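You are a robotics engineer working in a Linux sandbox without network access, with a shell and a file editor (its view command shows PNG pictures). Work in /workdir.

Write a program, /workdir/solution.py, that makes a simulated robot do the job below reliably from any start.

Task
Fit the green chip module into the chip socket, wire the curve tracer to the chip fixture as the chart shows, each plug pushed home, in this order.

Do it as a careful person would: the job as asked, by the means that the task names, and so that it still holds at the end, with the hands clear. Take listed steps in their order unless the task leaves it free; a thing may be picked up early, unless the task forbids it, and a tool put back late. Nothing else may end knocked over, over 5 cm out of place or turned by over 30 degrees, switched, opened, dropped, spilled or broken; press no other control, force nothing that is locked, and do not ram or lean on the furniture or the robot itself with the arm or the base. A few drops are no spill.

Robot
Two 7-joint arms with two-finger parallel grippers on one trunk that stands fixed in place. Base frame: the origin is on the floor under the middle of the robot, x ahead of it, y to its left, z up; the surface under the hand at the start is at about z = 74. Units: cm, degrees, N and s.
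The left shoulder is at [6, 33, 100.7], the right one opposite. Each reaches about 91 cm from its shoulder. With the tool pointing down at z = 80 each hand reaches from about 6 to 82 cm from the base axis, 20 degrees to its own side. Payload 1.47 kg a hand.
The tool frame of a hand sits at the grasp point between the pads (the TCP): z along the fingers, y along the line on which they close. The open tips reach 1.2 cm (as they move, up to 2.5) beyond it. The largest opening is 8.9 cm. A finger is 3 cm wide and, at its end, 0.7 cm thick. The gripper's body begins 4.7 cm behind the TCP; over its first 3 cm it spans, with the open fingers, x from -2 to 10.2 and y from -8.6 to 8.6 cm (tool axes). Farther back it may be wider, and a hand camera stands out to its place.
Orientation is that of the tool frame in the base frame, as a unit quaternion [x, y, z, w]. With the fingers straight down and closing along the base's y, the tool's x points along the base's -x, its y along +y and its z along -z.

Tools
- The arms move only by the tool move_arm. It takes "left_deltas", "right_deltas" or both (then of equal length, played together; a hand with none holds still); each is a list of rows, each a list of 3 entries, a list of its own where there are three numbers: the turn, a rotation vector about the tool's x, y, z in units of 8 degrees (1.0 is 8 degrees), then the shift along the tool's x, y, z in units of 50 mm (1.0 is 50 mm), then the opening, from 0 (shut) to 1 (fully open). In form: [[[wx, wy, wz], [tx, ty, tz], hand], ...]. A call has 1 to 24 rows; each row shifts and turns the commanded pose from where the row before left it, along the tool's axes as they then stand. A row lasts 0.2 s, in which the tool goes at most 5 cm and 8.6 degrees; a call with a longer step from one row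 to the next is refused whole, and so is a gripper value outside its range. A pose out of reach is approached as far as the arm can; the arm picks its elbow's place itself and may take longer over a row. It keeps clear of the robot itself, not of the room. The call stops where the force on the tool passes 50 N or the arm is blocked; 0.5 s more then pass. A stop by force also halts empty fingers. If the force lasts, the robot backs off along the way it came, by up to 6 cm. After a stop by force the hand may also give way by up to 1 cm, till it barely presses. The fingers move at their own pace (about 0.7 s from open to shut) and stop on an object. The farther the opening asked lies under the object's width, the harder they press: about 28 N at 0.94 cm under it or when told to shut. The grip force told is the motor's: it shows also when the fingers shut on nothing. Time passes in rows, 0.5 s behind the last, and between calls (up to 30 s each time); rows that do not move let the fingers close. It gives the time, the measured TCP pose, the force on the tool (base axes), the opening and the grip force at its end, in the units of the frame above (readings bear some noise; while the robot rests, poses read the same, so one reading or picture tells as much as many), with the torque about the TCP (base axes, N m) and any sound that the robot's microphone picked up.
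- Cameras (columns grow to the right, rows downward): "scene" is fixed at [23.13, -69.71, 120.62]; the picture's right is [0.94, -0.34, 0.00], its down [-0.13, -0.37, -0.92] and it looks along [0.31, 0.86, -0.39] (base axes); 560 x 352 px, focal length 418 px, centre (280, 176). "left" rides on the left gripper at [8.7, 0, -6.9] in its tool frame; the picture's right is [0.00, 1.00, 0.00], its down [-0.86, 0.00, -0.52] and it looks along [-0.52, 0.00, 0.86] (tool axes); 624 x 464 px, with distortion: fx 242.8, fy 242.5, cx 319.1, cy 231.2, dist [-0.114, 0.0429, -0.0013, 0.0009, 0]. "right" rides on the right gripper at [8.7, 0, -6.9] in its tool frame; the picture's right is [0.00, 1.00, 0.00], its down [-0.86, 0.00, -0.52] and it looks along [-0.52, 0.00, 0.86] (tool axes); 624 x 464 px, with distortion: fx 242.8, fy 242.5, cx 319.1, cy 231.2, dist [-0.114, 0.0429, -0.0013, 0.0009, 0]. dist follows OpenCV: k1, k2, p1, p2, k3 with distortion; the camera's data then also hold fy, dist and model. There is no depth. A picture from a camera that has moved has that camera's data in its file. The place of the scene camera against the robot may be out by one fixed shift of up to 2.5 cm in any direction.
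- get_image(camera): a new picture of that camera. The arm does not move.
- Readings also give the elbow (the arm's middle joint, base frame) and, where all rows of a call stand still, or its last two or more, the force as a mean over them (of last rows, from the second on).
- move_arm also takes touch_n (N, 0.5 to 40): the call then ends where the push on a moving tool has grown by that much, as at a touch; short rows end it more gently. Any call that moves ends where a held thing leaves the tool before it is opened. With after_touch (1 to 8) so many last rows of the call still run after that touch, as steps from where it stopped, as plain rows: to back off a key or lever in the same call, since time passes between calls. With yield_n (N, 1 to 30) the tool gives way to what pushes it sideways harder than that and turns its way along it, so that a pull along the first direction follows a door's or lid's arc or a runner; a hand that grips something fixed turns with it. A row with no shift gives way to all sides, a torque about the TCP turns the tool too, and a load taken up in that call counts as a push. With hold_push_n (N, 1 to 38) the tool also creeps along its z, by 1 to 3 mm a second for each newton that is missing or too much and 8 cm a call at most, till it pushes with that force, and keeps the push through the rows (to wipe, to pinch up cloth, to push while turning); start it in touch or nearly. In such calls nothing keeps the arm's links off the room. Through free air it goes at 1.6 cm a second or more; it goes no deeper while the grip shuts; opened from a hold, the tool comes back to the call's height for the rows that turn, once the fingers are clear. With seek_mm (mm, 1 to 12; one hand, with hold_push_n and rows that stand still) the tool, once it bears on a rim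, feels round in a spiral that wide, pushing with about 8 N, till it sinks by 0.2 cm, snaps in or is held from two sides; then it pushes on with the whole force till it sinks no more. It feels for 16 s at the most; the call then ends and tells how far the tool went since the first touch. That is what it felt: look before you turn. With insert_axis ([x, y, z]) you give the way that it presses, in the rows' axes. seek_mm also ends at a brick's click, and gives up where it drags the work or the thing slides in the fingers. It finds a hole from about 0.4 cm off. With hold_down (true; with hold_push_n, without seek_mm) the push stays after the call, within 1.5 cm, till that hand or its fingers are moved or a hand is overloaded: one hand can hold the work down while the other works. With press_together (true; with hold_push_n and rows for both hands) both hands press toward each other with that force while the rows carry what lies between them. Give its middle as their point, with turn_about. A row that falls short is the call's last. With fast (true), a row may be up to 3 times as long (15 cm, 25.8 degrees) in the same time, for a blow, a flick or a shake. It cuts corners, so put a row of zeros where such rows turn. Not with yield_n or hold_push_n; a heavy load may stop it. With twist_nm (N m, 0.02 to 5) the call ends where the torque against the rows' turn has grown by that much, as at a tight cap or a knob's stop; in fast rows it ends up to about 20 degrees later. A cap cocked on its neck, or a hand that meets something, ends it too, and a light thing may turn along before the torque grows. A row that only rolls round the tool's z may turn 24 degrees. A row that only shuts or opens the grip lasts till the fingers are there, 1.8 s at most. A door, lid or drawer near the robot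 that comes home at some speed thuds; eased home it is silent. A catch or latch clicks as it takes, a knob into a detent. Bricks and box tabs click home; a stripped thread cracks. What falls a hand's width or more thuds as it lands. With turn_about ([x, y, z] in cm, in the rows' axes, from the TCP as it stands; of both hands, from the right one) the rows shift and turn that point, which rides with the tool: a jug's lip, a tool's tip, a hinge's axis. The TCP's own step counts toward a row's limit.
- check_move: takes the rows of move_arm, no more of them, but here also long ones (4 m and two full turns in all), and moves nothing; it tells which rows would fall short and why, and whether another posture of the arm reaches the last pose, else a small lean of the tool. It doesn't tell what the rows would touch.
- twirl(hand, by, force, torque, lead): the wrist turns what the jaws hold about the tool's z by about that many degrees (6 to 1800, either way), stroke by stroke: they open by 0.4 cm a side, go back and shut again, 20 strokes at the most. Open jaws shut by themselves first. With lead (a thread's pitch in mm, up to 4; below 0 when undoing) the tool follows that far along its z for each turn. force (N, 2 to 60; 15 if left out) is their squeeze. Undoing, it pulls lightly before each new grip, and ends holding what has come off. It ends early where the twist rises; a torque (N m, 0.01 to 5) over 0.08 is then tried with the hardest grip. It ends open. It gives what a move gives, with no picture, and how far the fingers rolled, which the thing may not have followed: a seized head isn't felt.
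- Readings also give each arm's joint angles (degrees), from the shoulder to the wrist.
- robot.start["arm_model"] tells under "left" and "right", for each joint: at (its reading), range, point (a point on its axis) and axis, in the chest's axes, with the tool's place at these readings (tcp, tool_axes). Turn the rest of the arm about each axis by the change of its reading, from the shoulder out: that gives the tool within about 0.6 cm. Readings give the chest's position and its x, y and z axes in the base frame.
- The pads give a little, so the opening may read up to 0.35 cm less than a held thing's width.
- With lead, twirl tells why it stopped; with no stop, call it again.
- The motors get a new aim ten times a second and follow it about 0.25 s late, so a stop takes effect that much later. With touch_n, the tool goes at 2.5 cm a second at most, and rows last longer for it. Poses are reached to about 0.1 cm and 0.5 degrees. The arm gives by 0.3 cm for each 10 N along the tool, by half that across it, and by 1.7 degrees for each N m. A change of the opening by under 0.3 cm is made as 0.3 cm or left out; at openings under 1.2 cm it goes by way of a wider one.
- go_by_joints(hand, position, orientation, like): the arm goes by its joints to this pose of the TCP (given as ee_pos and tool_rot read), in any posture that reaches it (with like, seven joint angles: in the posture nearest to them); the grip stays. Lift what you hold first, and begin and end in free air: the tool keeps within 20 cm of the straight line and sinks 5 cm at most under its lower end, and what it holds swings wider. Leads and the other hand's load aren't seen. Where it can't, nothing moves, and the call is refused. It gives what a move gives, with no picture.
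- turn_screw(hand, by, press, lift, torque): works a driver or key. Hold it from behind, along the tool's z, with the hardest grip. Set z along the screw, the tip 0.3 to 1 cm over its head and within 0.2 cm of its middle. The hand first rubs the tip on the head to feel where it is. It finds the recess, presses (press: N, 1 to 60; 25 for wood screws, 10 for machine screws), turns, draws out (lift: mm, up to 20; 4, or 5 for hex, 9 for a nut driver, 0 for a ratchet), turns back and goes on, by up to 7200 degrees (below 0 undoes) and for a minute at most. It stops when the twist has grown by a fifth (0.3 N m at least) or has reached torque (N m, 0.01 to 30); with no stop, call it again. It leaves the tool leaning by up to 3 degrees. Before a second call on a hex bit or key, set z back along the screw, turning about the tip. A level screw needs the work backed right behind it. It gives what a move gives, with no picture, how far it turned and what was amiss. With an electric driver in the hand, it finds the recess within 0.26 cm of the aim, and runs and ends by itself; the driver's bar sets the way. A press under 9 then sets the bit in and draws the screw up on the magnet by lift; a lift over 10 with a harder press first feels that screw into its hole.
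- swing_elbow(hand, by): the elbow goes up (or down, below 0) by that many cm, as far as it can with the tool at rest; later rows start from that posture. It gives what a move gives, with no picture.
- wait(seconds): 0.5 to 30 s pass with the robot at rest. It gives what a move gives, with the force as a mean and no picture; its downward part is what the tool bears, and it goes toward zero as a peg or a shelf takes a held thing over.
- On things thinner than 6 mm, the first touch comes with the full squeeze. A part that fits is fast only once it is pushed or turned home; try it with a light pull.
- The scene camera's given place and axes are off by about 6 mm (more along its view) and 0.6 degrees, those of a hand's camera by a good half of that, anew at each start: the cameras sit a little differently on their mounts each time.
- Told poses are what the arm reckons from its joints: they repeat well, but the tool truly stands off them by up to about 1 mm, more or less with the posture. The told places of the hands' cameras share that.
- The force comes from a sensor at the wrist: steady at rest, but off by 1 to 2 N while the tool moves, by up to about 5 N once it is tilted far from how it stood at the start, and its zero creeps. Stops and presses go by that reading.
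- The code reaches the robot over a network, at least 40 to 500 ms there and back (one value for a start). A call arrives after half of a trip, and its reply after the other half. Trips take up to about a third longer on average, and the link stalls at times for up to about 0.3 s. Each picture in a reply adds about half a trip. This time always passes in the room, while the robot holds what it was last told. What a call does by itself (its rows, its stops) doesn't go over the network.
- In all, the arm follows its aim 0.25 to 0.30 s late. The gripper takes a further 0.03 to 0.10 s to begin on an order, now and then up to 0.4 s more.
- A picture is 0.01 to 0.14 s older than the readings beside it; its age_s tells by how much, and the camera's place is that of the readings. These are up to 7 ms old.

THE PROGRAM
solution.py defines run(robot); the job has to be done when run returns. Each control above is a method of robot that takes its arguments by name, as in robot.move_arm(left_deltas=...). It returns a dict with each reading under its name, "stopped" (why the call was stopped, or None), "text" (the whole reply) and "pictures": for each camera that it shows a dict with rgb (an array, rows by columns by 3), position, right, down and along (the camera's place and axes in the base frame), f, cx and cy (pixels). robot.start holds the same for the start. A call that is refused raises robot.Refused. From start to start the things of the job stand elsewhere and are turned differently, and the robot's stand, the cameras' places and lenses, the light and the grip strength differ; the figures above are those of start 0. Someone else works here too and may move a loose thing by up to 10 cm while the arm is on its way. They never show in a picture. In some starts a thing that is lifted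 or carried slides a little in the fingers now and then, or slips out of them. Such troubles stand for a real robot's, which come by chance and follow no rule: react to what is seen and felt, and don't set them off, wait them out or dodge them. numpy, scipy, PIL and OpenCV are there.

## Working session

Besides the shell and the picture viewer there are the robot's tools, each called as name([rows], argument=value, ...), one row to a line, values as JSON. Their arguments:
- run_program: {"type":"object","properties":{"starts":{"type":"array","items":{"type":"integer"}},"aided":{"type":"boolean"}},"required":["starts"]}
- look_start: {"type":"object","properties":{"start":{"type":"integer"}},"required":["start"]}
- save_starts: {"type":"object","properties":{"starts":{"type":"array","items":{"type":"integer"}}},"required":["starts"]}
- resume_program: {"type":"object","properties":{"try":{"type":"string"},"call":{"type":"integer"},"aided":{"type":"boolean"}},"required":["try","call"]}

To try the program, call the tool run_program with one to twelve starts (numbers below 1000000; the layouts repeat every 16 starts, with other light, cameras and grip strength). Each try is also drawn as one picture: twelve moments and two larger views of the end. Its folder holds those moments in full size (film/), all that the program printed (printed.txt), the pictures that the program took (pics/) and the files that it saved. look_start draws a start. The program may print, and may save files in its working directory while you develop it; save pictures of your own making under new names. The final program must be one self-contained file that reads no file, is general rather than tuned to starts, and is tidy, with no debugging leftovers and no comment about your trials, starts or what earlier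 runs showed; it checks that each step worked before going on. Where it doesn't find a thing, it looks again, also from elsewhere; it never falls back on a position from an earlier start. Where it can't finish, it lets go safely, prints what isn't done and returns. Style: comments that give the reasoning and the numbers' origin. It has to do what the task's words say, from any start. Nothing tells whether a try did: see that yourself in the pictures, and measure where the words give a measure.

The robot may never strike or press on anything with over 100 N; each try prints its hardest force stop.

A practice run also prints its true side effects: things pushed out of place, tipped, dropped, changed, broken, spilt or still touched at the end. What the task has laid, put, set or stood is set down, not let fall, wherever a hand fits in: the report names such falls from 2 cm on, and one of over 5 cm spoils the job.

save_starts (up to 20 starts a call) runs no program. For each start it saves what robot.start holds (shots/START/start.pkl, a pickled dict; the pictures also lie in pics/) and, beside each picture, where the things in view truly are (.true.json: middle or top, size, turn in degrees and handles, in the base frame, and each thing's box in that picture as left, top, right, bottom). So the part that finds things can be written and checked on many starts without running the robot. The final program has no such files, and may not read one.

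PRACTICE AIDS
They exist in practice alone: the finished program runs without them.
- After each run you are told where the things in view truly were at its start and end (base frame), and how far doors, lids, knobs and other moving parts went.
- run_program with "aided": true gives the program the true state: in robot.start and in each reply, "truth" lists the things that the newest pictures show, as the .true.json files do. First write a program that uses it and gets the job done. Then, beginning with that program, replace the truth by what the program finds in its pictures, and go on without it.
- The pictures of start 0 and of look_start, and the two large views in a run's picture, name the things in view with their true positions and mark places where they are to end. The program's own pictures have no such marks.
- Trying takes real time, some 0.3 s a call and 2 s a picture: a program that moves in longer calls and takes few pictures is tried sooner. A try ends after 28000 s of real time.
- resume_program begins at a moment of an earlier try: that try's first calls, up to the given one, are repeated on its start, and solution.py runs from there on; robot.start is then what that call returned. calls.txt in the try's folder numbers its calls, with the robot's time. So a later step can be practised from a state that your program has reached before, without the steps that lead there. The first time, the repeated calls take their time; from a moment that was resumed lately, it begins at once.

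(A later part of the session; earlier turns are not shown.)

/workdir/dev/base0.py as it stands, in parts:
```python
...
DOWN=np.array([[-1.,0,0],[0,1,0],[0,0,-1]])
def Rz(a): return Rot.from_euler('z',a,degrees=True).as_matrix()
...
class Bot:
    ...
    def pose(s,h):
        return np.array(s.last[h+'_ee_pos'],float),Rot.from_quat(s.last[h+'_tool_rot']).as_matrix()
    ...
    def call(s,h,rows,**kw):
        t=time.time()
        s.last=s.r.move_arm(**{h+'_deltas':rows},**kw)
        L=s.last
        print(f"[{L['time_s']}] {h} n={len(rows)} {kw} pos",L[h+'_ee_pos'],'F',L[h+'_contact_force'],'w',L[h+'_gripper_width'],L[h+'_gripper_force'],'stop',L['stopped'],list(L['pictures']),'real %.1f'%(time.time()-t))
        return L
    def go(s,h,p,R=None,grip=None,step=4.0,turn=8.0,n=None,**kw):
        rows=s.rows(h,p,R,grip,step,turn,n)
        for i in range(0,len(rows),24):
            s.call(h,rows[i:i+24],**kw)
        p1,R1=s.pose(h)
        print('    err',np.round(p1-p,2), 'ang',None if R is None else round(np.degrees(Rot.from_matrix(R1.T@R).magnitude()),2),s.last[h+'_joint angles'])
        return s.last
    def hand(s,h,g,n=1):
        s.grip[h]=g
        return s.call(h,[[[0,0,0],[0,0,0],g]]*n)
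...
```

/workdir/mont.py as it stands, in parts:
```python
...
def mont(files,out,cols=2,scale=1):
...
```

View /workdir/v/a.png

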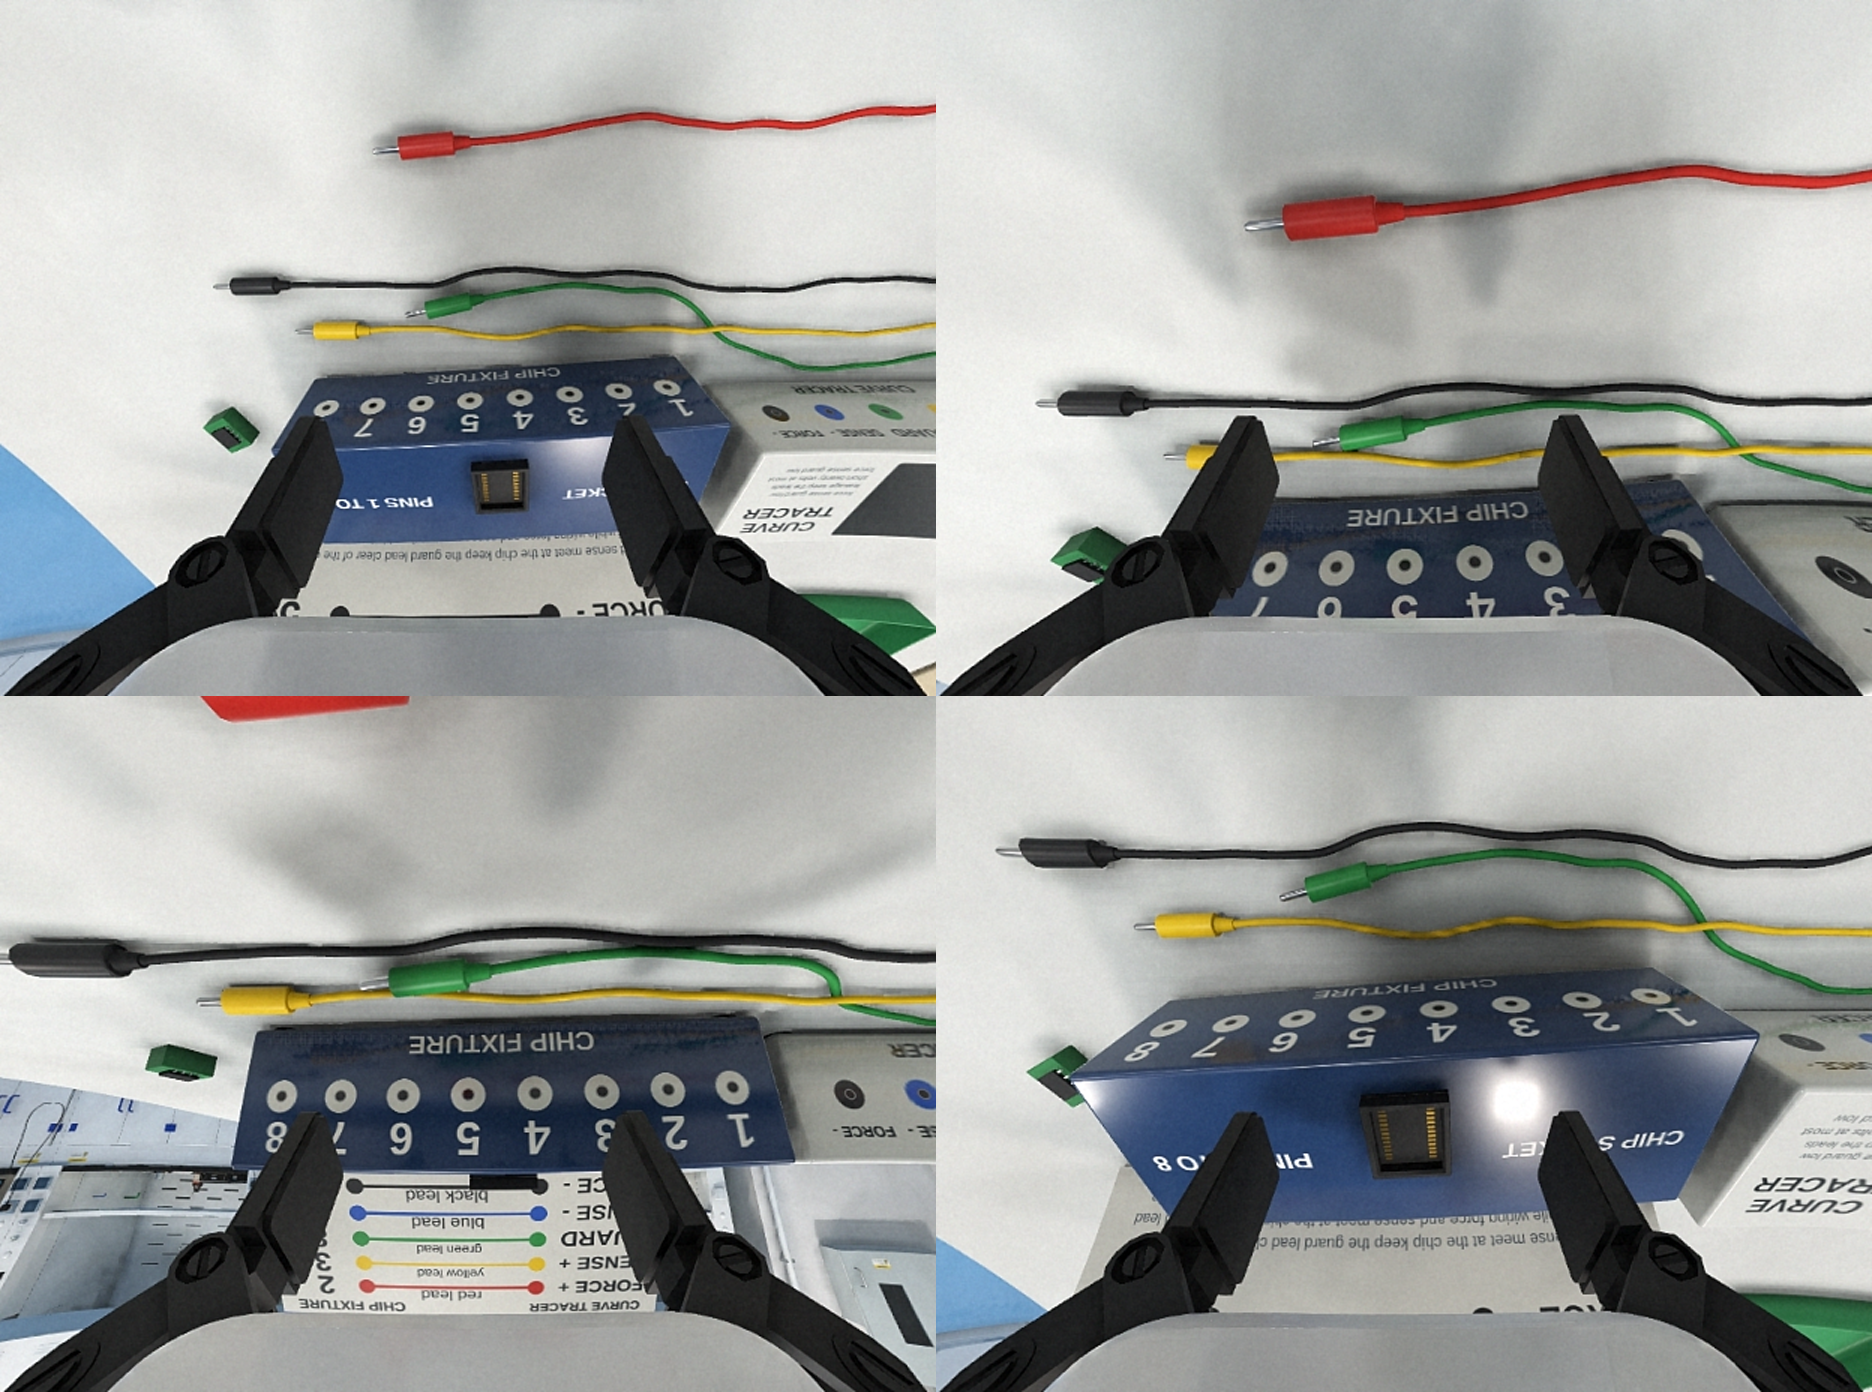

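View /workdir/v/b.png

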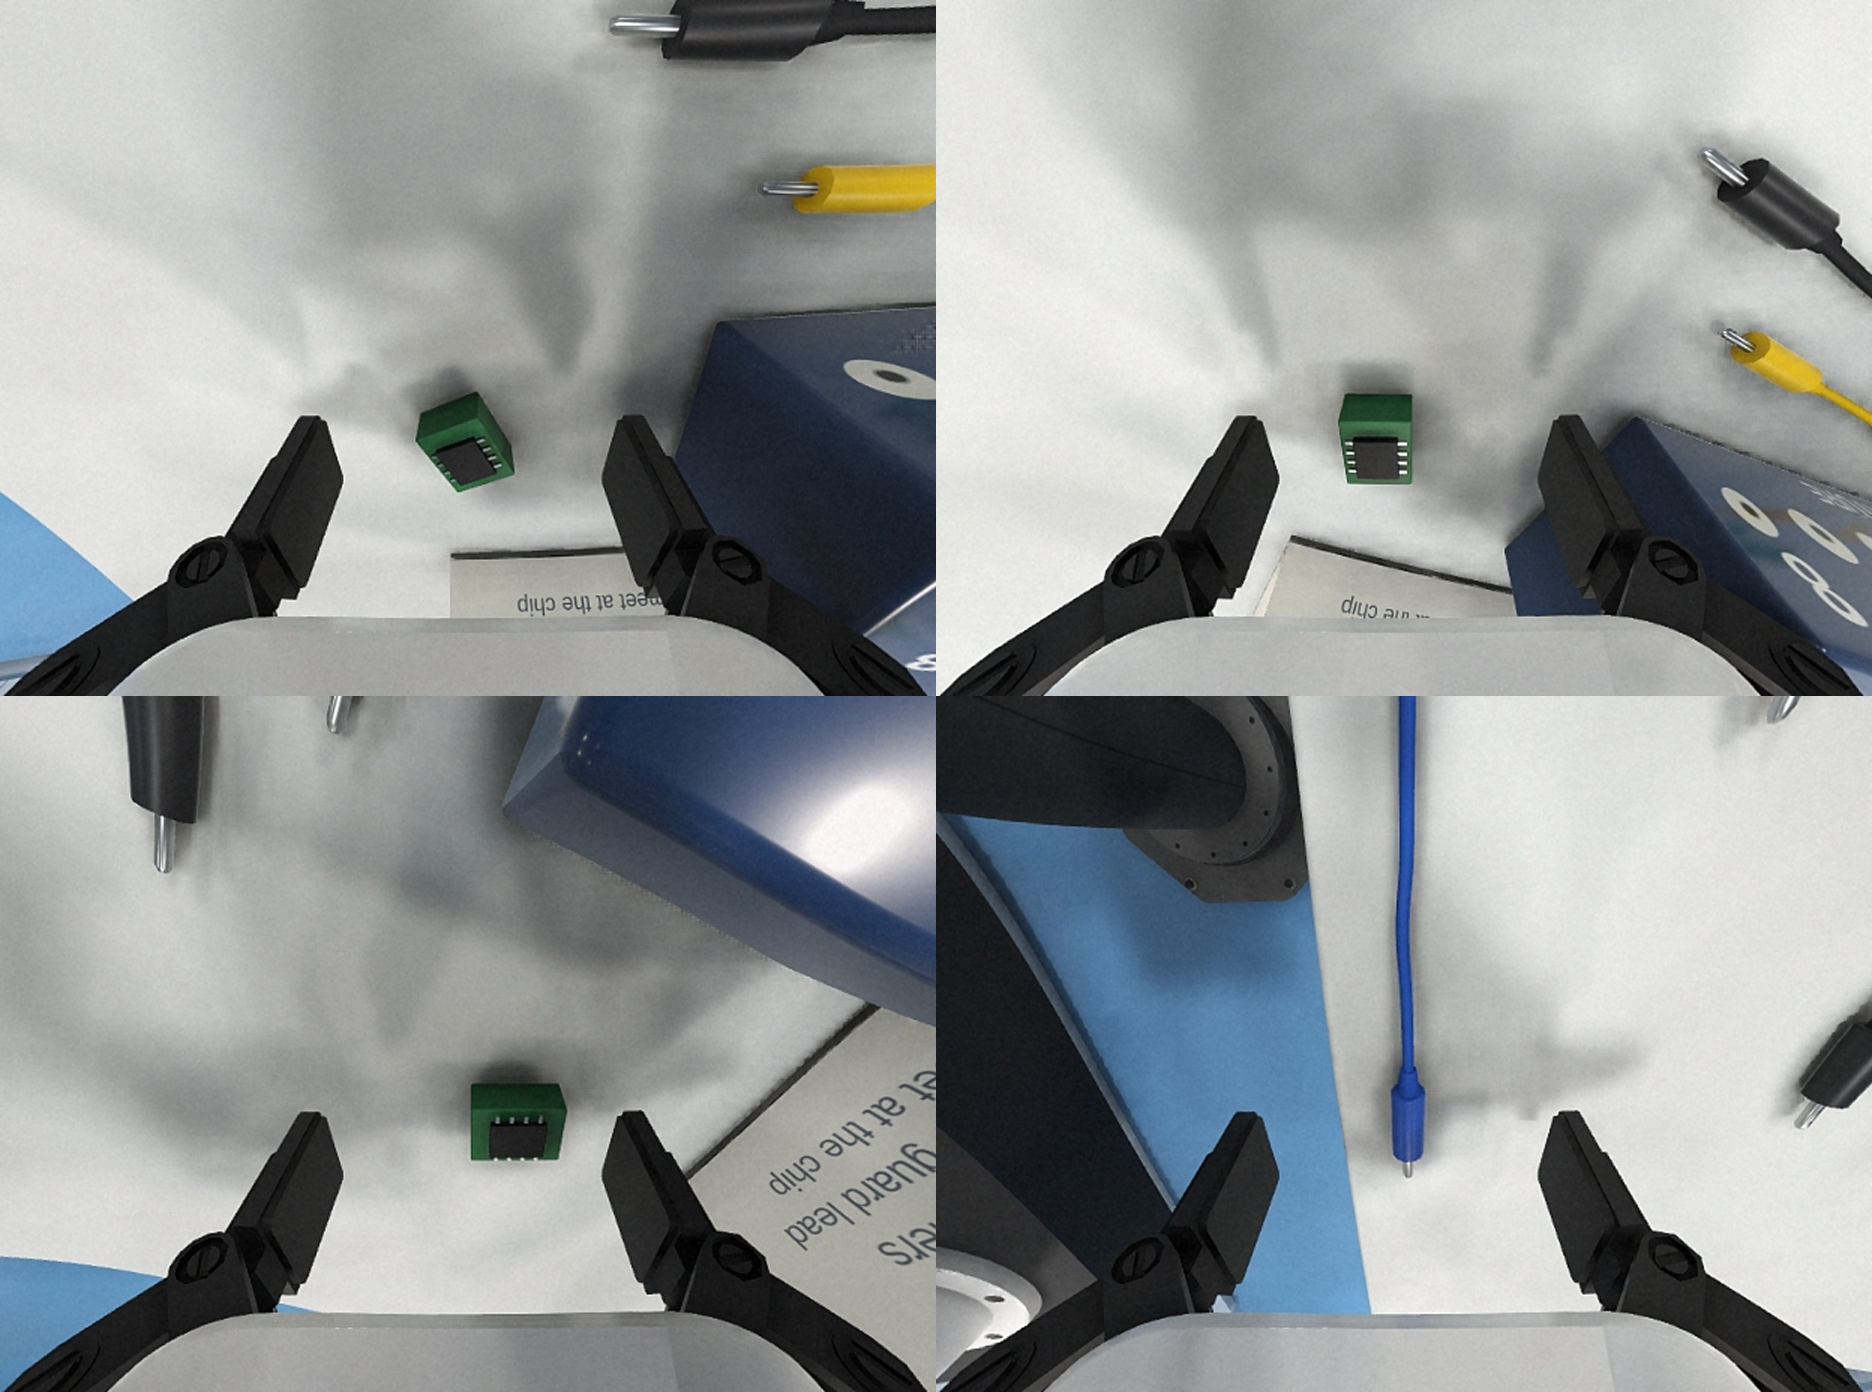

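View /workdir/v/c.png

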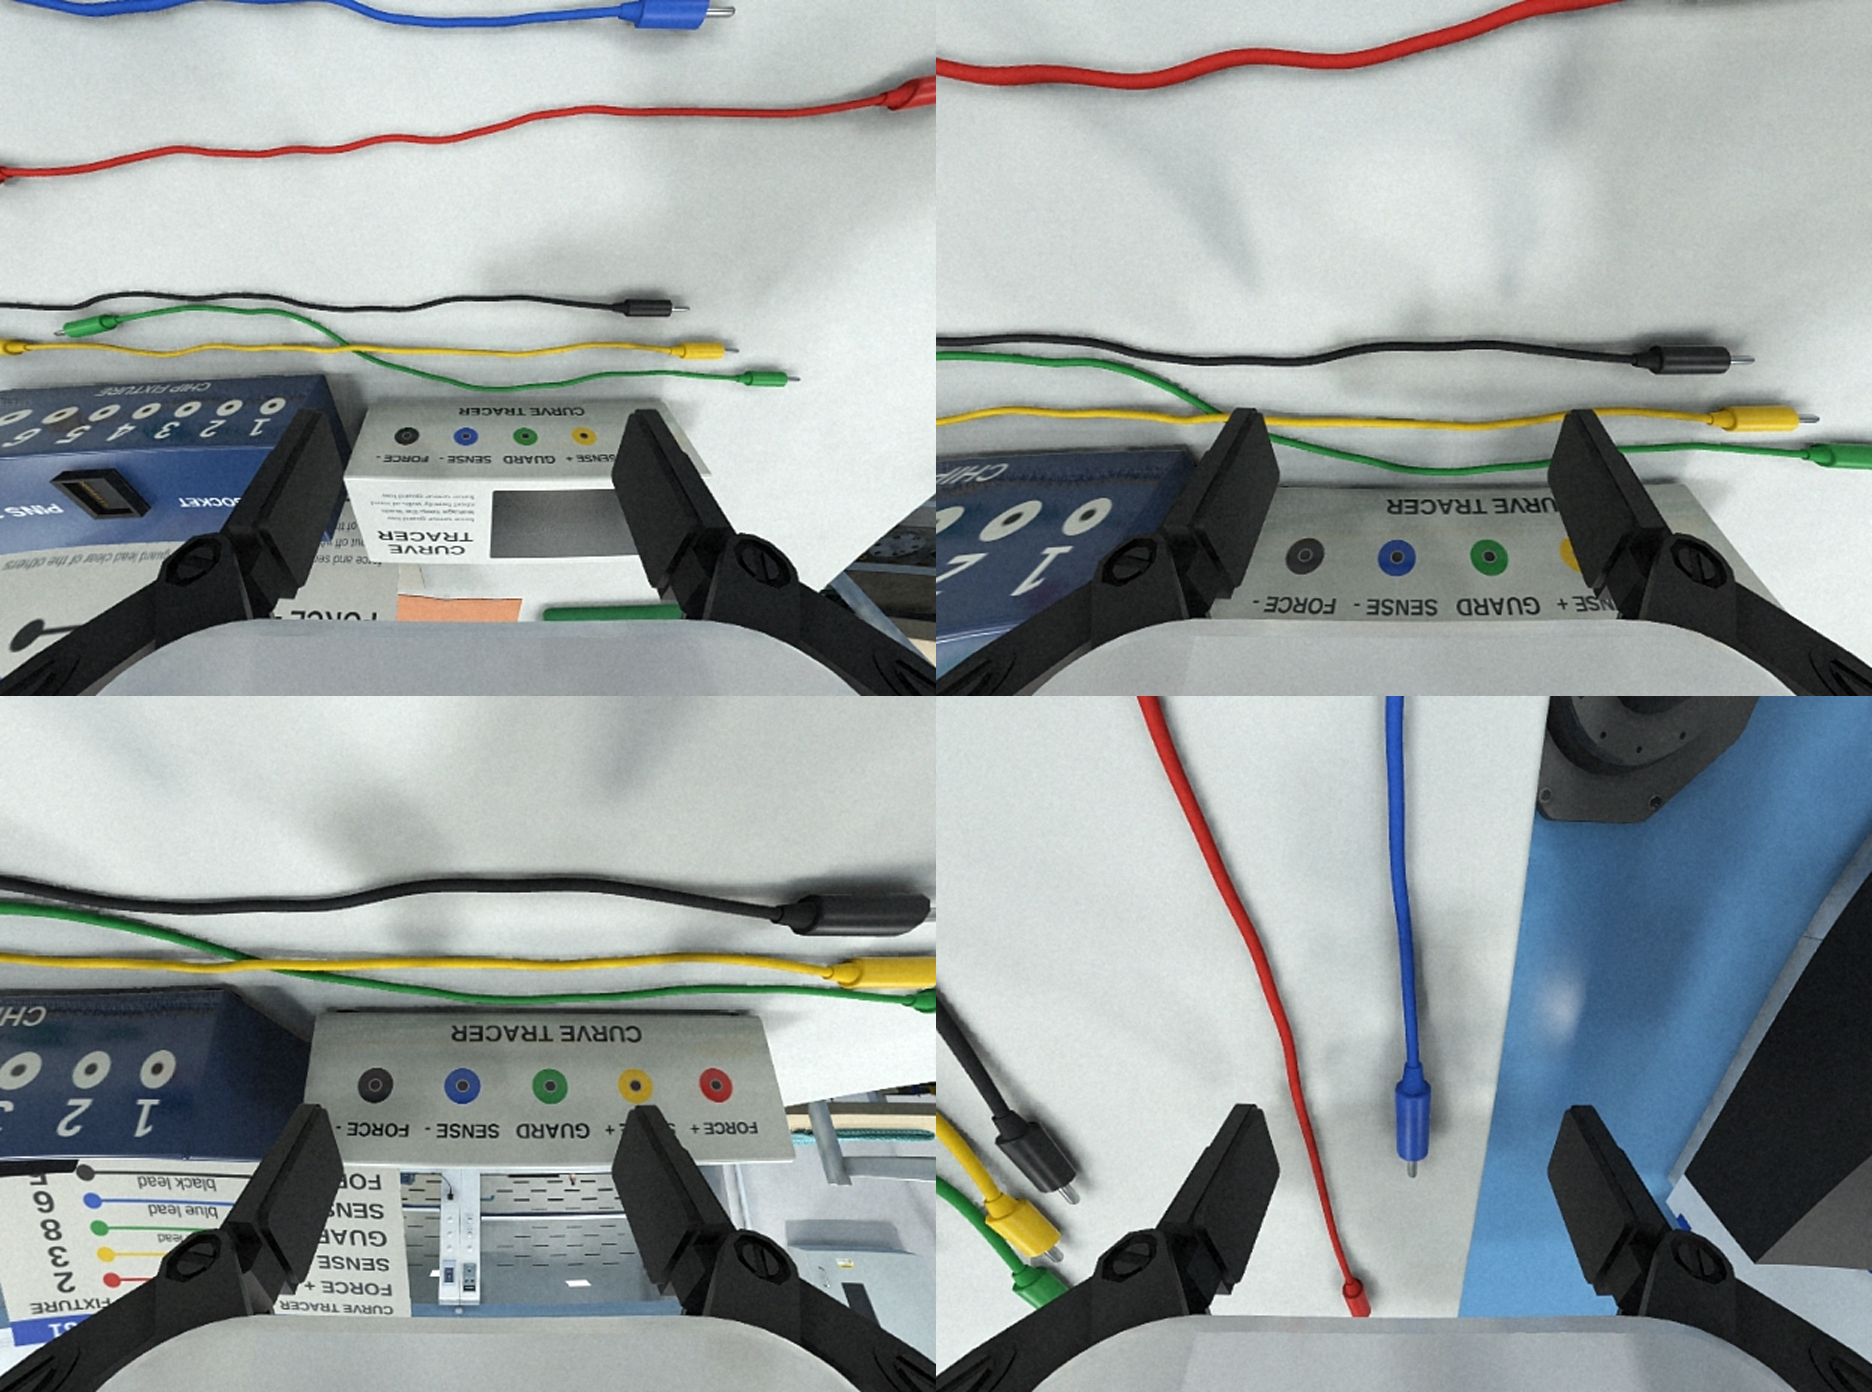

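View /workdir/v/d.png

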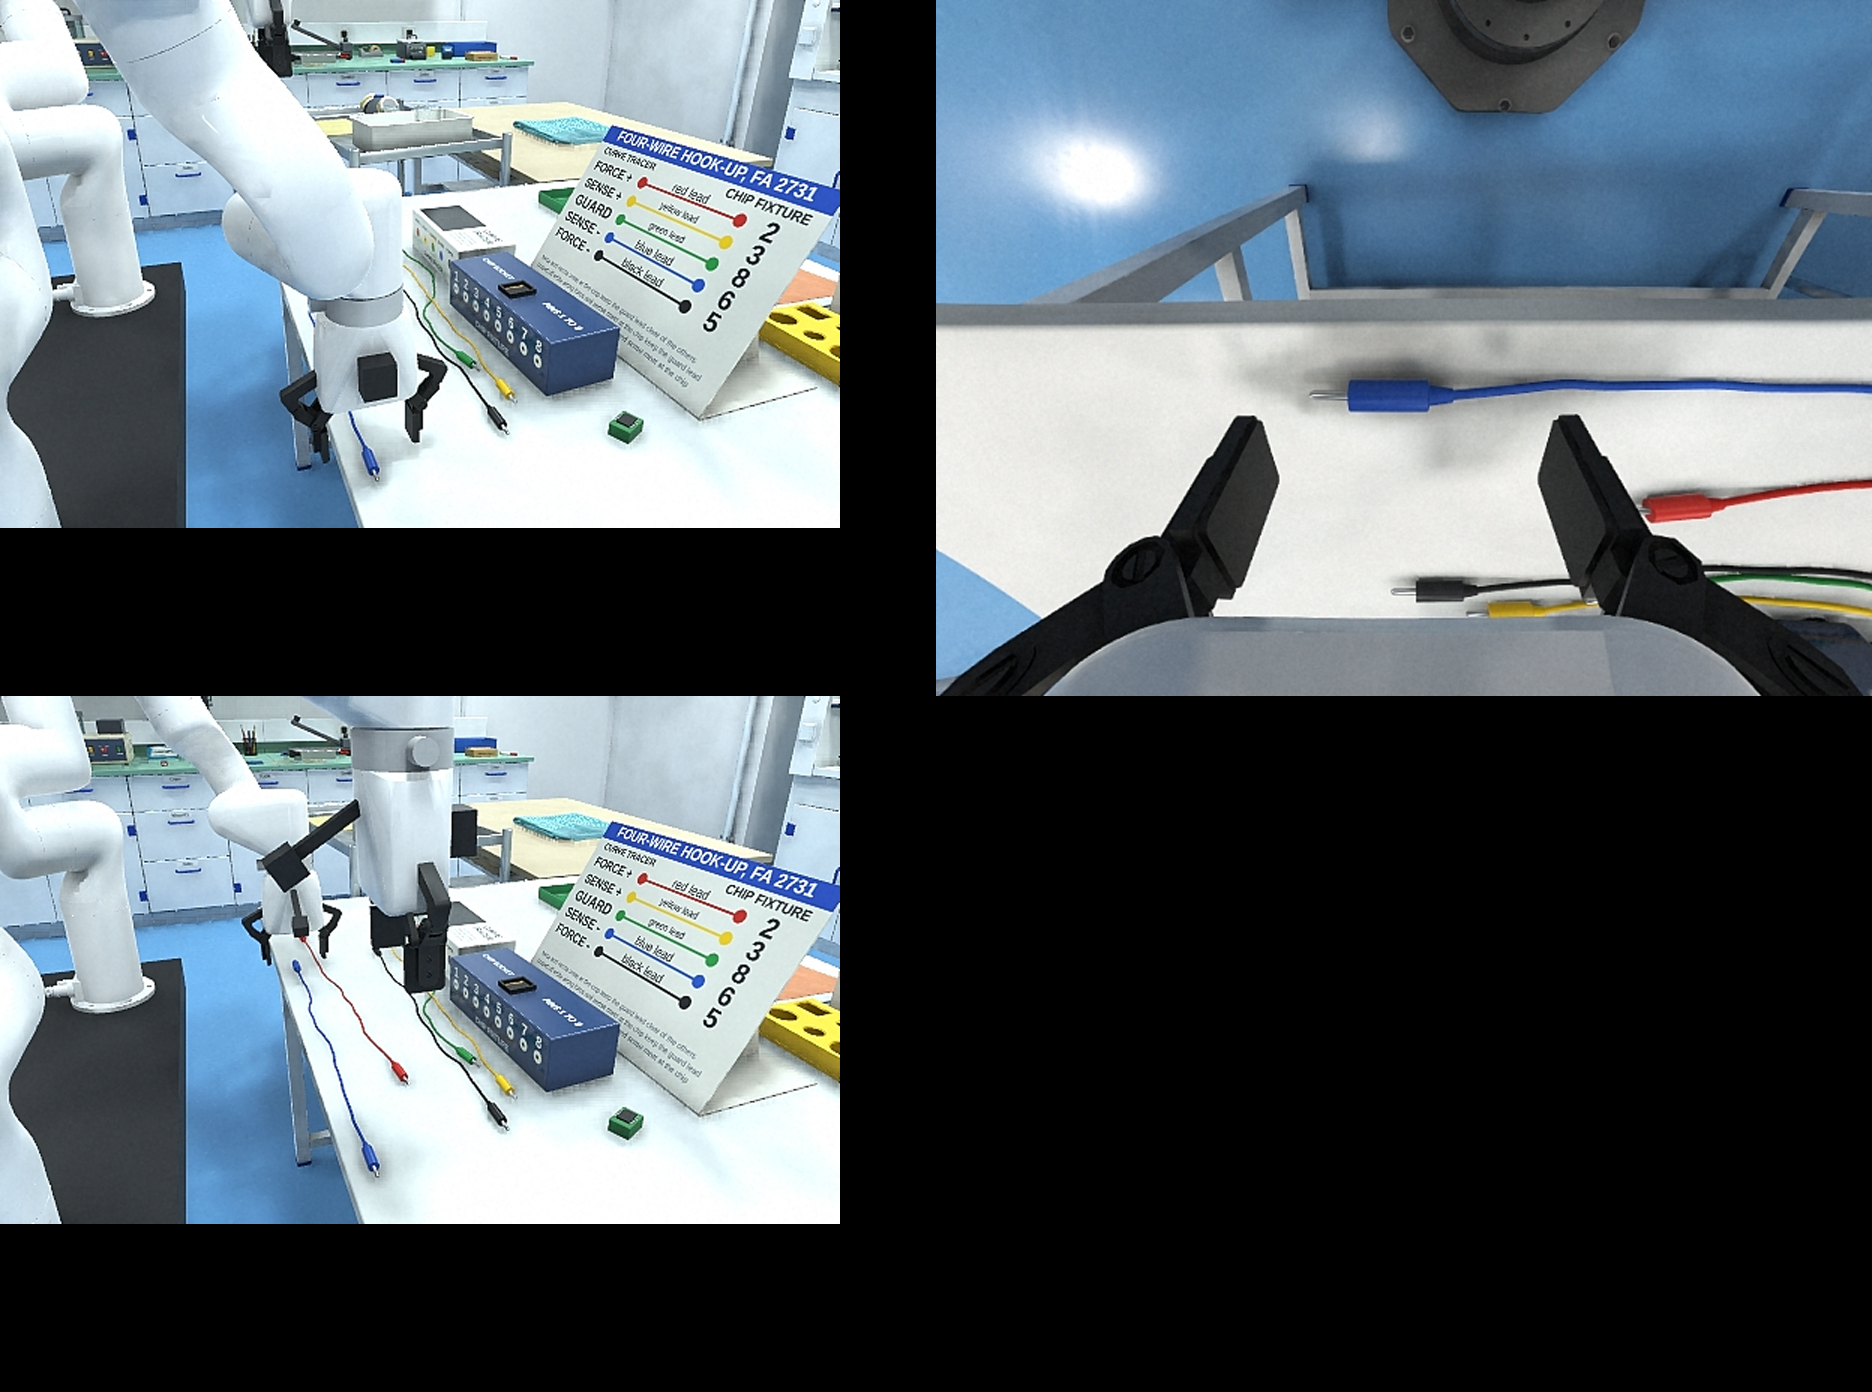

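```bash
cd /workdir && cat > dev/geo.py <<'E'
import numpy as np, cv2, pickle, glob, json
from scipy.optimize import least_squares
class Cam:
    def __init__(s,d):
        s.p=np.array(d['position'],float); s.R=np.array([d['right'],d['down'],d['along']],float).T
        s.K=np.array([[d['f'],0,d['cx']],[0,d.get('fy',d['f']),d['cy']],[0,0,1]]); s.d=np.array(d.get('dist',[0]*5),float); s.rgb=d.get('rgb')
    def proj(s,P):
        P=np.asarray(P,float); q=(P-s.p)@s.R
        x=q[...,0]/q[...,2];y=q[...,1]/q[...,2];r2=x*x+y*y;k1,k2,p1,p2,k3=s.d
        g=1+k1*r2+k2*r2**2+k3*r2**3
        xd=x*g+2*p1*x*y+p2*(r2+2*x*x); yd=y*g+p1*(r2+2*y*y)+2*p2*x*y
        return np.stack([xd*s.K[0,0]+s.K[0,2],yd*s.K[1,1]+s.K[1,2]],-1)
    def ray(s,uv):
        uv=np.asarray(uv,float).reshape(-1,1,2)
        n=cv2.undistortPointsIter(uv,s.K,s.d,None,None,(3,50,1e-9)).reshape(-1,2)
        v=np.c_[n,np.ones(len(n))]@s.R.T
        return v/np.linalg.norm(v,axis=1,keepdims=True)
    def plane(s,uv,z=74,n=(0,0,1)):
        v=s.ray(uv); n=np.array(n,float)
        return s.p+v*((z-s.p@n)/(v@n))[:,None]
    def rect(s,o,ax,ay,w,h,res):
        X,Y=np.meshgrid(np.arange(-w/2,w/2+1e-6,res),np.arange(-h/2,h/2+1e-6,res))
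        P=np.array(o,float)+X[...,None]*np.array(ax,float)+Y[...,None]*np.array(ay,float)
        uv=s.proj(P).astype(np.float32)
        return cv2.remap(s.rgb,uv[...,0],uv[...,1],cv2.INTER_CUBIC)
def snap(run,n):
    f=glob.glob(f'/workdir/runs/{run}*/snap_{n:02d}_*.pkl')[0]
    d=pickle.load(open(f,'rb')); return Cam(list(d['pictures'].values())[0])
def tri(cams,uvs):
    A=np.zeros((3,3));b=np.zeros(3)
    for c,uv in zip(cams,uvs):
        v=c.ray(uv)[0];M=np.eye(3)-np.outer(v,v);A+=M;b+=M@c.p
    P=np.linalg.solve(A,b)
    return P,[np.round(c.proj(P)-uv,1) for c,uv in zip(cams,uvs)]
def grid(im,w,h,res,step=1):
    im=im.copy()
    for x in np.arange(-np.floor(w/2),w/2,step):
        u=int(round((x+w/2)/res)); im[:8,u]=(255,0,255); im[::6,u]=(255,0,255)
    for y in np.arange(-np.floor(h/2),h/2,step):
        u=int(round((y+h/2)/res)); im[u,:8]=(255,0,255); im[u,::6]=(255,0,255)
    return im
E
cat > dev/m1.py <<'E'
import sys; sys.path[:0]=['/workdir/dev','/workdir']
from geo import *; from mont import mont
C={i:snap('002',i) for i in range(1,16)}
def cen(c,uv,r=3):
    g=c.rgb.astype(float).mean(2); u,v=np.round(uv).astype(int)
    p=g[v-r:v+r+1,u-r:u+r+1]; w=np.clip((p.max()+p.min())/2-p,0,None)
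    Y,X=np.mgrid[v-r:v+r+1,u-r:u+r+1]; return np.array([(w*X).sum(),(w*Y).sum()])/w.sum()
J={5:[(1,470,401),(2,1405-936,566),(3,468,1094-696),(4,1367-936,1013-696)],
4:[(1,520,398),(2,1474-936,562),(3,535,1093-696),(4,1439-936,1009-696)],
1:[(1,667,387),(3,731,1088-696),(4,1649-936,996-696)],
8:[(1,326,409),(3,282,1096-696),(4,1167-936,1027-696)]}
for k,v in J.items():
    uv=[cen(C[i],np.array([a,b])/1.5) for i,a,b in v]
    print(k,*tri([C[i] for i,_,_ in v],uv))
T={'blk':[(11,406,436),(12,1304-936,556),(13,375,1085-696)],'blu':[(11,465,436),(12,1397-936,557),(13,462,1085-696)],'grn':[(11,525,436),(12,1489-936,557),(13,549,1085-696)],'yel':[(11,583,436),(13,635,1085-696)]}
for k,v in T.items():
    uv=[np.array([a,b])/1.5-0.17 for i,a,b in v]
    print(k,*tri([C[i] for i,_,_ in v],uv))
ims=[grid(C[10].rect([35.8,-19.5,74.6],[0,1,0],[1,0,0],9,4,0.015),9,4,0.015),
grid(C[2].rect([43.6,-4.8,74.6],[0,1,0],[1,0,0],9,4,0.015),9,4,0.015),
grid(C[6].rect([64.9,-23.2,75.9],[-.454,.891,0],[.891,.454,0],9,6,0.015),9,6,0.015),
grid(C[7].rect([64.9,-23.2,75.6],[.891,.454,0],[.454,-.891,0],9,6,0.015),9,6,0.015),
grid(C[4].rect([62.2,-0.3,82.2],[-.07,.998,0],[.998,.07,0],9,6,0.015),9,6,0.015),
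grid(C[1].rect([62.2,-0.3,82.2],[-.07,.998,0],[.998,.07,0],9,6,0.015),9,6,0.015)]
mont([i[...,::-1] for i in ims],'/workdir/v/a.png',2,1)
E
python3 dev/m1.py
```

```text
5 [58.59939057 -2.48197522 78.29097994] [array([0.3, 0.2]), array([-0.8,  1.1]), array([ 0.8, -0.9]), array([-0.4, -0.5])]
4 [58.35747829  0.77578407 78.29069807] [array([0.2, 0.3]), array([-0.6,  1.1]), array([ 0.7, -0.8]), array([-0.4, -0.6])]
1 [57.66081746 10.48974094 78.27689716] [array([-0.4,  0.5]), array([ 0.8, -0.1]), array([-0.1, -0.3])]
8 [ 59.27303976 -12.25893837  78.40987671] [array([0.1, 0.3]), array([ 0.7, -0.5]), array([-1.1, -0.4])]
blk [60.50593456 19.91315288 77.98169196] [array([0.3, 0.4]), array([ 0.5, -1.1]), array([-0.8,  0.5])]
blu [60.47364194 24.22996895 77.96143059] [array([0.7, 0.4]), array([-0.5, -1.1]), array([-0.5,  0.5])]
grn [60.47089515 28.51775139 77.97827942] [array([0.4, 0.4]), array([-0.7, -1.3]), array([0. , 0.7])]
yel [60.46256443 32.76740532 77.96901443] [array([ 0.6, -0.2]), array([-0.9,  0.1])]
```

View /workdir/v/a.png

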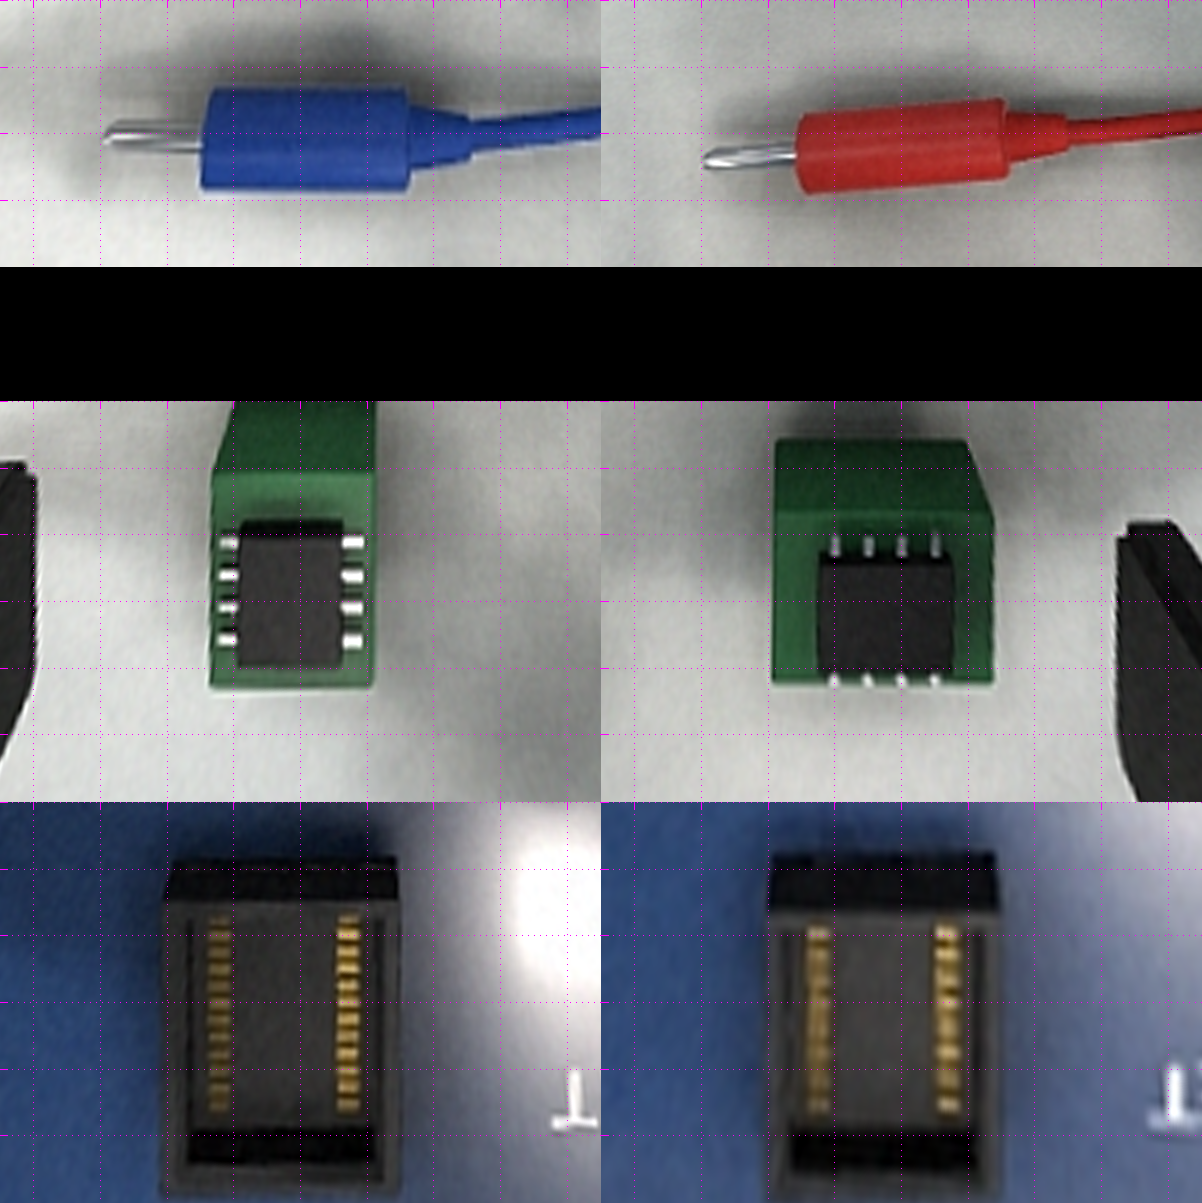

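```bash
cd /workdir && cat dev/base0.py > solution.py; cat >> solution.py <<'E'
def T(b,name):
    return [t for t in b.last['truth'] if t['name']==name]
def run(robot):
    b=Bot(robot)
    R=Rz(27)@DOWN
    b.go('right',[64.9,-23.2,85],R,grip=4.5/8.89)
    b.go('right',[64.9,-23.2,77.3],R,step=2)
    b.go('right',[64.9,-23.2,77.3],R)
    b.hand('right',0.0)
    b.go('right',[64.9,-23.2,88],R)
    b.snap('right','held')
    R=Rz(4)@DOWN
    b.go('right',[62.2,-0.3,88],R)
    b.go('right',[62.2,-0.3,86.0],R)
    b.go('right',[62.2,-0.3,86.0],R)
    r=b.snap('right','over'); print(r['truth'][:2])
    L=b.go('right',[62.2,-0.3,84.0],R,step=0.2,touch_n=3); print(L['text'])
    L=b.call('right',[[[0,0,0],[0,0,0],0]]*4,hold_push_n=25,seek_mm=3); print(L['text'])
    r=b.snap('right','in'); print(r['truth'][:2])
    b.hand('right',0.5)
    p,_=b.pose('right')
    b.go('right',p+[0,0,4],R)
    r=b.snap('right','out'); print(r['truth'][:2])
    b.hand('right',0)
    L=b.go('right',p+[0,0,0],R,step=0.2,touch_n=3); print(L['text'][-300:])
    L=b.call('right',[[[0,0,0],[0,0,0],0]]*8,hold_push_n=38); print(L['text'][-400:])
    b.go('right',p+[0,0,5],R)
    b.hand('right',1)
    r=b.snap('right','out2'); print(r['truth'][:2])
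    b.go('right',[45,-5,92],Rz(-90)@DOWN)
    R=Rz(-85)@DOWN
    c=np.array([43.6,-4.8,74.6]); d=-R[:,0]
    g=c-d*0.85+[0,0,2.05]
    b.go('right',g+[0,0,3],R,grip=2.6/8.89)
    b.snap('right','pre')
    b.go('right',g,R,step=0.5,touch_n=4)
    b.hand('right',0)
    b.snap('right','grip')
    b.go('right',g+[0,0,6],R)
    b.snap('right','lift')
    R=Rz(4)@DOWN; d=-R[:,0]
    j=np.array([57.9,7.25,78.28])
    b.go('right',j-d*7+[0,0,4],R)
    b.go('right',j-d*4.5+[0,0,2.05],R)
    b.go('right',j-d*4.5+[0,0,2.05],R)
    r=b.snap('right','front'); print([t for t in r['truth'] if 'red' in t['name']])
    b.snap('scene')
E
```

```text
(no output)
```

run_program(starts=[0], aided=true)

```text
start 0: the program ran to its end; ended at 72 s after 35 calls; force stops 0; side effects: w red lead b is still touched; picture: runs/003_start0/film.png
truly, at the start (base frame, cm): green chip module middle [64.9, -23.2, 74.9], turned -63.0 degrees; chip socket top [62.2, -0.3, 82.2], turned -86.0 degrees; blue test lead middle [36.0, 7.6, 74.2]; blue test plug middle [36.1, 34.6, 74.6], turned 0.0 degrees; blue test plug middle [35.8, -19.5, 74.6], turned 179.0 degrees; red test lead middle [41.4, 22.1, 74.2]; red test plug middle [39.4, 49.1, 74.6], turned -176.0 degrees; red test plug middle [43.6, -4.8, 74.6], turned 5.0 degrees; green test lead middle [56.0, 22.0, 74.2]; green test plug middle [57.9, 48.4, 74.6], turned 178.0 degrees; green test plug middle [53.4, -4.0, 74.6], turned 14.0 degrees; black test lead middle [51.6, 10.0, 74.2]; black test plug middle [51.8, 37.0, 74.6], turned 168.0 degrees; black test plug middle [51.7, -17.1, 74.6], turned 19.0 degrees; yellow test lead middle [55.4, 15.0, 74.3]; yellow test plug middle [55.2, 42.1, 74.6], turned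 177.0 degrees
truly, at the end (base frame, cm): green chip module middle [62.3, -0.2, 83.1], turned -86.0 degrees; chip socket top [62.2, -0.3, 82.2], turned -86.0 degrees; blue test lead middle [36.0, 7.6, 74.2]; blue test plug middle [36.1, 34.6, 74.6], turned 0.0 degrees; blue test plug middle [35.8, -19.5, 74.6], turned 179.0 degrees; red test lead middle [41.4, 23.3, 74.9]; red test plug middle [39.2, 49.4, 74.6], turned 9.0 degrees; red test plug middle [54.3, 6.9, 78.2], turned 96.0 degrees; green test lead middle [56.0, 22.0, 74.2]; green test plug middle [57.9, 48.4, 74.6], turned 178.0 degrees; green test plug middle [53.4, -4.0, 74.6], turned 14.0 degrees; black test lead middle [51.6, 10.0, 74.2]; black test plug middle [51.8, 37.0, 74.6], turned 168.0 degrees; black test plug middle [51.7, -17.1, 74.6], turned 19.0 degrees; yellow test lead middle [55.4, 15.0, 74.3]; yellow test plug middle [55.2, 42.1, 74.6], turned 177.0 degrees
.0012], [0.0, 1.0, 0.0003], [-0.0012, -0.0003, 1.0]]
[49.8] right n=2 {} pos [62.14, -0.34, 87.79] F [-0.2, -0.1, -0.8] w 0.0 22.1 stop None [] real 1.7
    err [-0.05 -0.04 -2.72] ang 0.57 [2.3, 49.6, 45.4, 71.8, -34.9, 72.8, -136.7]
[51.6] right n=1 {} pos [62.18, -0.35, 87.84] F [-0.2, -0.2, 0.0] w 8.89 0.1 stop None [] real 1.1
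snap 5 out2 real 1.0
[{'name': 'green chip module', 'centre': [62.3, -0.2, 83.1], 'size': [2.6, 3.4, 1.9], 'yaw': -86.0, 'tilt': 0, 'foot_top_z': [82.2, 84.1]}, {'name': 'chip socket', 'top': [62.2, -0.3, 82.2], 'size': [2.7, 3.5], 'yaw': -86.0}]
[55.7] right n=12 {} pos [45.01, -5.01, 92.08] F [0.0, -0.2, 0.0] w 8.89 0.1 stop None [] real 2.5
    err [ 0.01 -0.01  0.08] ang 0.2 [-6.2, 6.5, 43.0, 119.1, -5.3, 56.3, -50.4]
[57.6] right n=4 {} pos [43.43, -3.9, 79.52] F [-0.5, -0.3, -0.3] w 2.59 0.0 stop None [] real 1.3
    err [-0.1   0.05 -0.13] ang 0.31 [-1.2, 21.4, 39.3, 126.6, -21.7, 38.6, -41.9]
snap 6 pre real 0.9
[60.4] right n=6 {'touch_n': 4} pos [43.65, -3.97, 76.73] F [-0.1, -0.2, -0.2] w 2.59 0.2 stop None [] real 1.4
    err [ 0.12 -0.02  0.08] ang 0.25 [1.2, 25.5, 36.0, 126.4, -25.9, 35.2, -39.2]
[61.7] right n=1 {} pos [43.64, -3.98, 76.72] F [-0.3, -0.4, 0.1] w 1.19 28.0 stop None [] real 1.5
snap 7 grip real 1.2
[63.7] right n=2 {} pos [43.43, -3.96, 82.67] F [0.1, -0.1, -0.4] w 1.19 27.9 stop None [] real 2.6
    err [-0.1  -0.01  0.02] ang 0.41 [-3.4, 16.9, 42.0, 126.1, -16.6, 42.4, -44.9]
snap 8 lift real 1.7
[67.8] right n=12 {} pos [50.96, 6.83, 82.32] F [-0.4, -0.3, -0.4] w 1.22 28.2 stop None [] real 9.0
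    err [0.04 0.07 0.04] ang 0.54 [4.8, 45.3, 48.1, 92.0, -38.1, 60.3, -120.1]
[68.9] right n=1 {} pos [53.34, 6.94, 80.33] F [-0.4, -0.1, 0.0] w 1.22 27.5 stop None [] real 2.5
    err [-0.07  0.    0.  ] ang 0.48 [6.6, 50.1, 45.8, 86.5, -38.9, 60.5, -121.9]
[70.1] right n=1 {} pos [53.45, 6.86, 80.29] F [-0.2, -0.2, -0.2] w 1.19 28.0 stop None [] real 2.6
    err [ 0.04 -0.08 -0.04] ang 0.44 [6.1, 49.9, 46.0, 87.0, -39.1, 59.8, -122.4]
snap 9 front real 1.5
[{'name': 'red test lead', 'centre': [41.4, 23.3, 74.9], 'corners': [[51.8, 6.8, 78.2], [39.5, 46.9, 74.6], [39.5, 46.9, 74.6], [43.2, 8.1, 76.0]], 'top_z': 78.2}, {'name': 'red test plug', 'centre': [39.2, 49.4, 74.6], 'size': [1.2, 1.2, 5.5], 'yaw': 9.0, 'tilt': 90, 'foot_top_z': [74.0, 75.3]}, {'name': 'red test plug', 'centre': [54.3, 6.9, 78.2], 'size': [1.2, 1.2, 5.5], 'yaw': 96.0, 'tilt': 90, 'foot_top_z': [77.4, 78.9]}]
snap 10 None real 1.4
```

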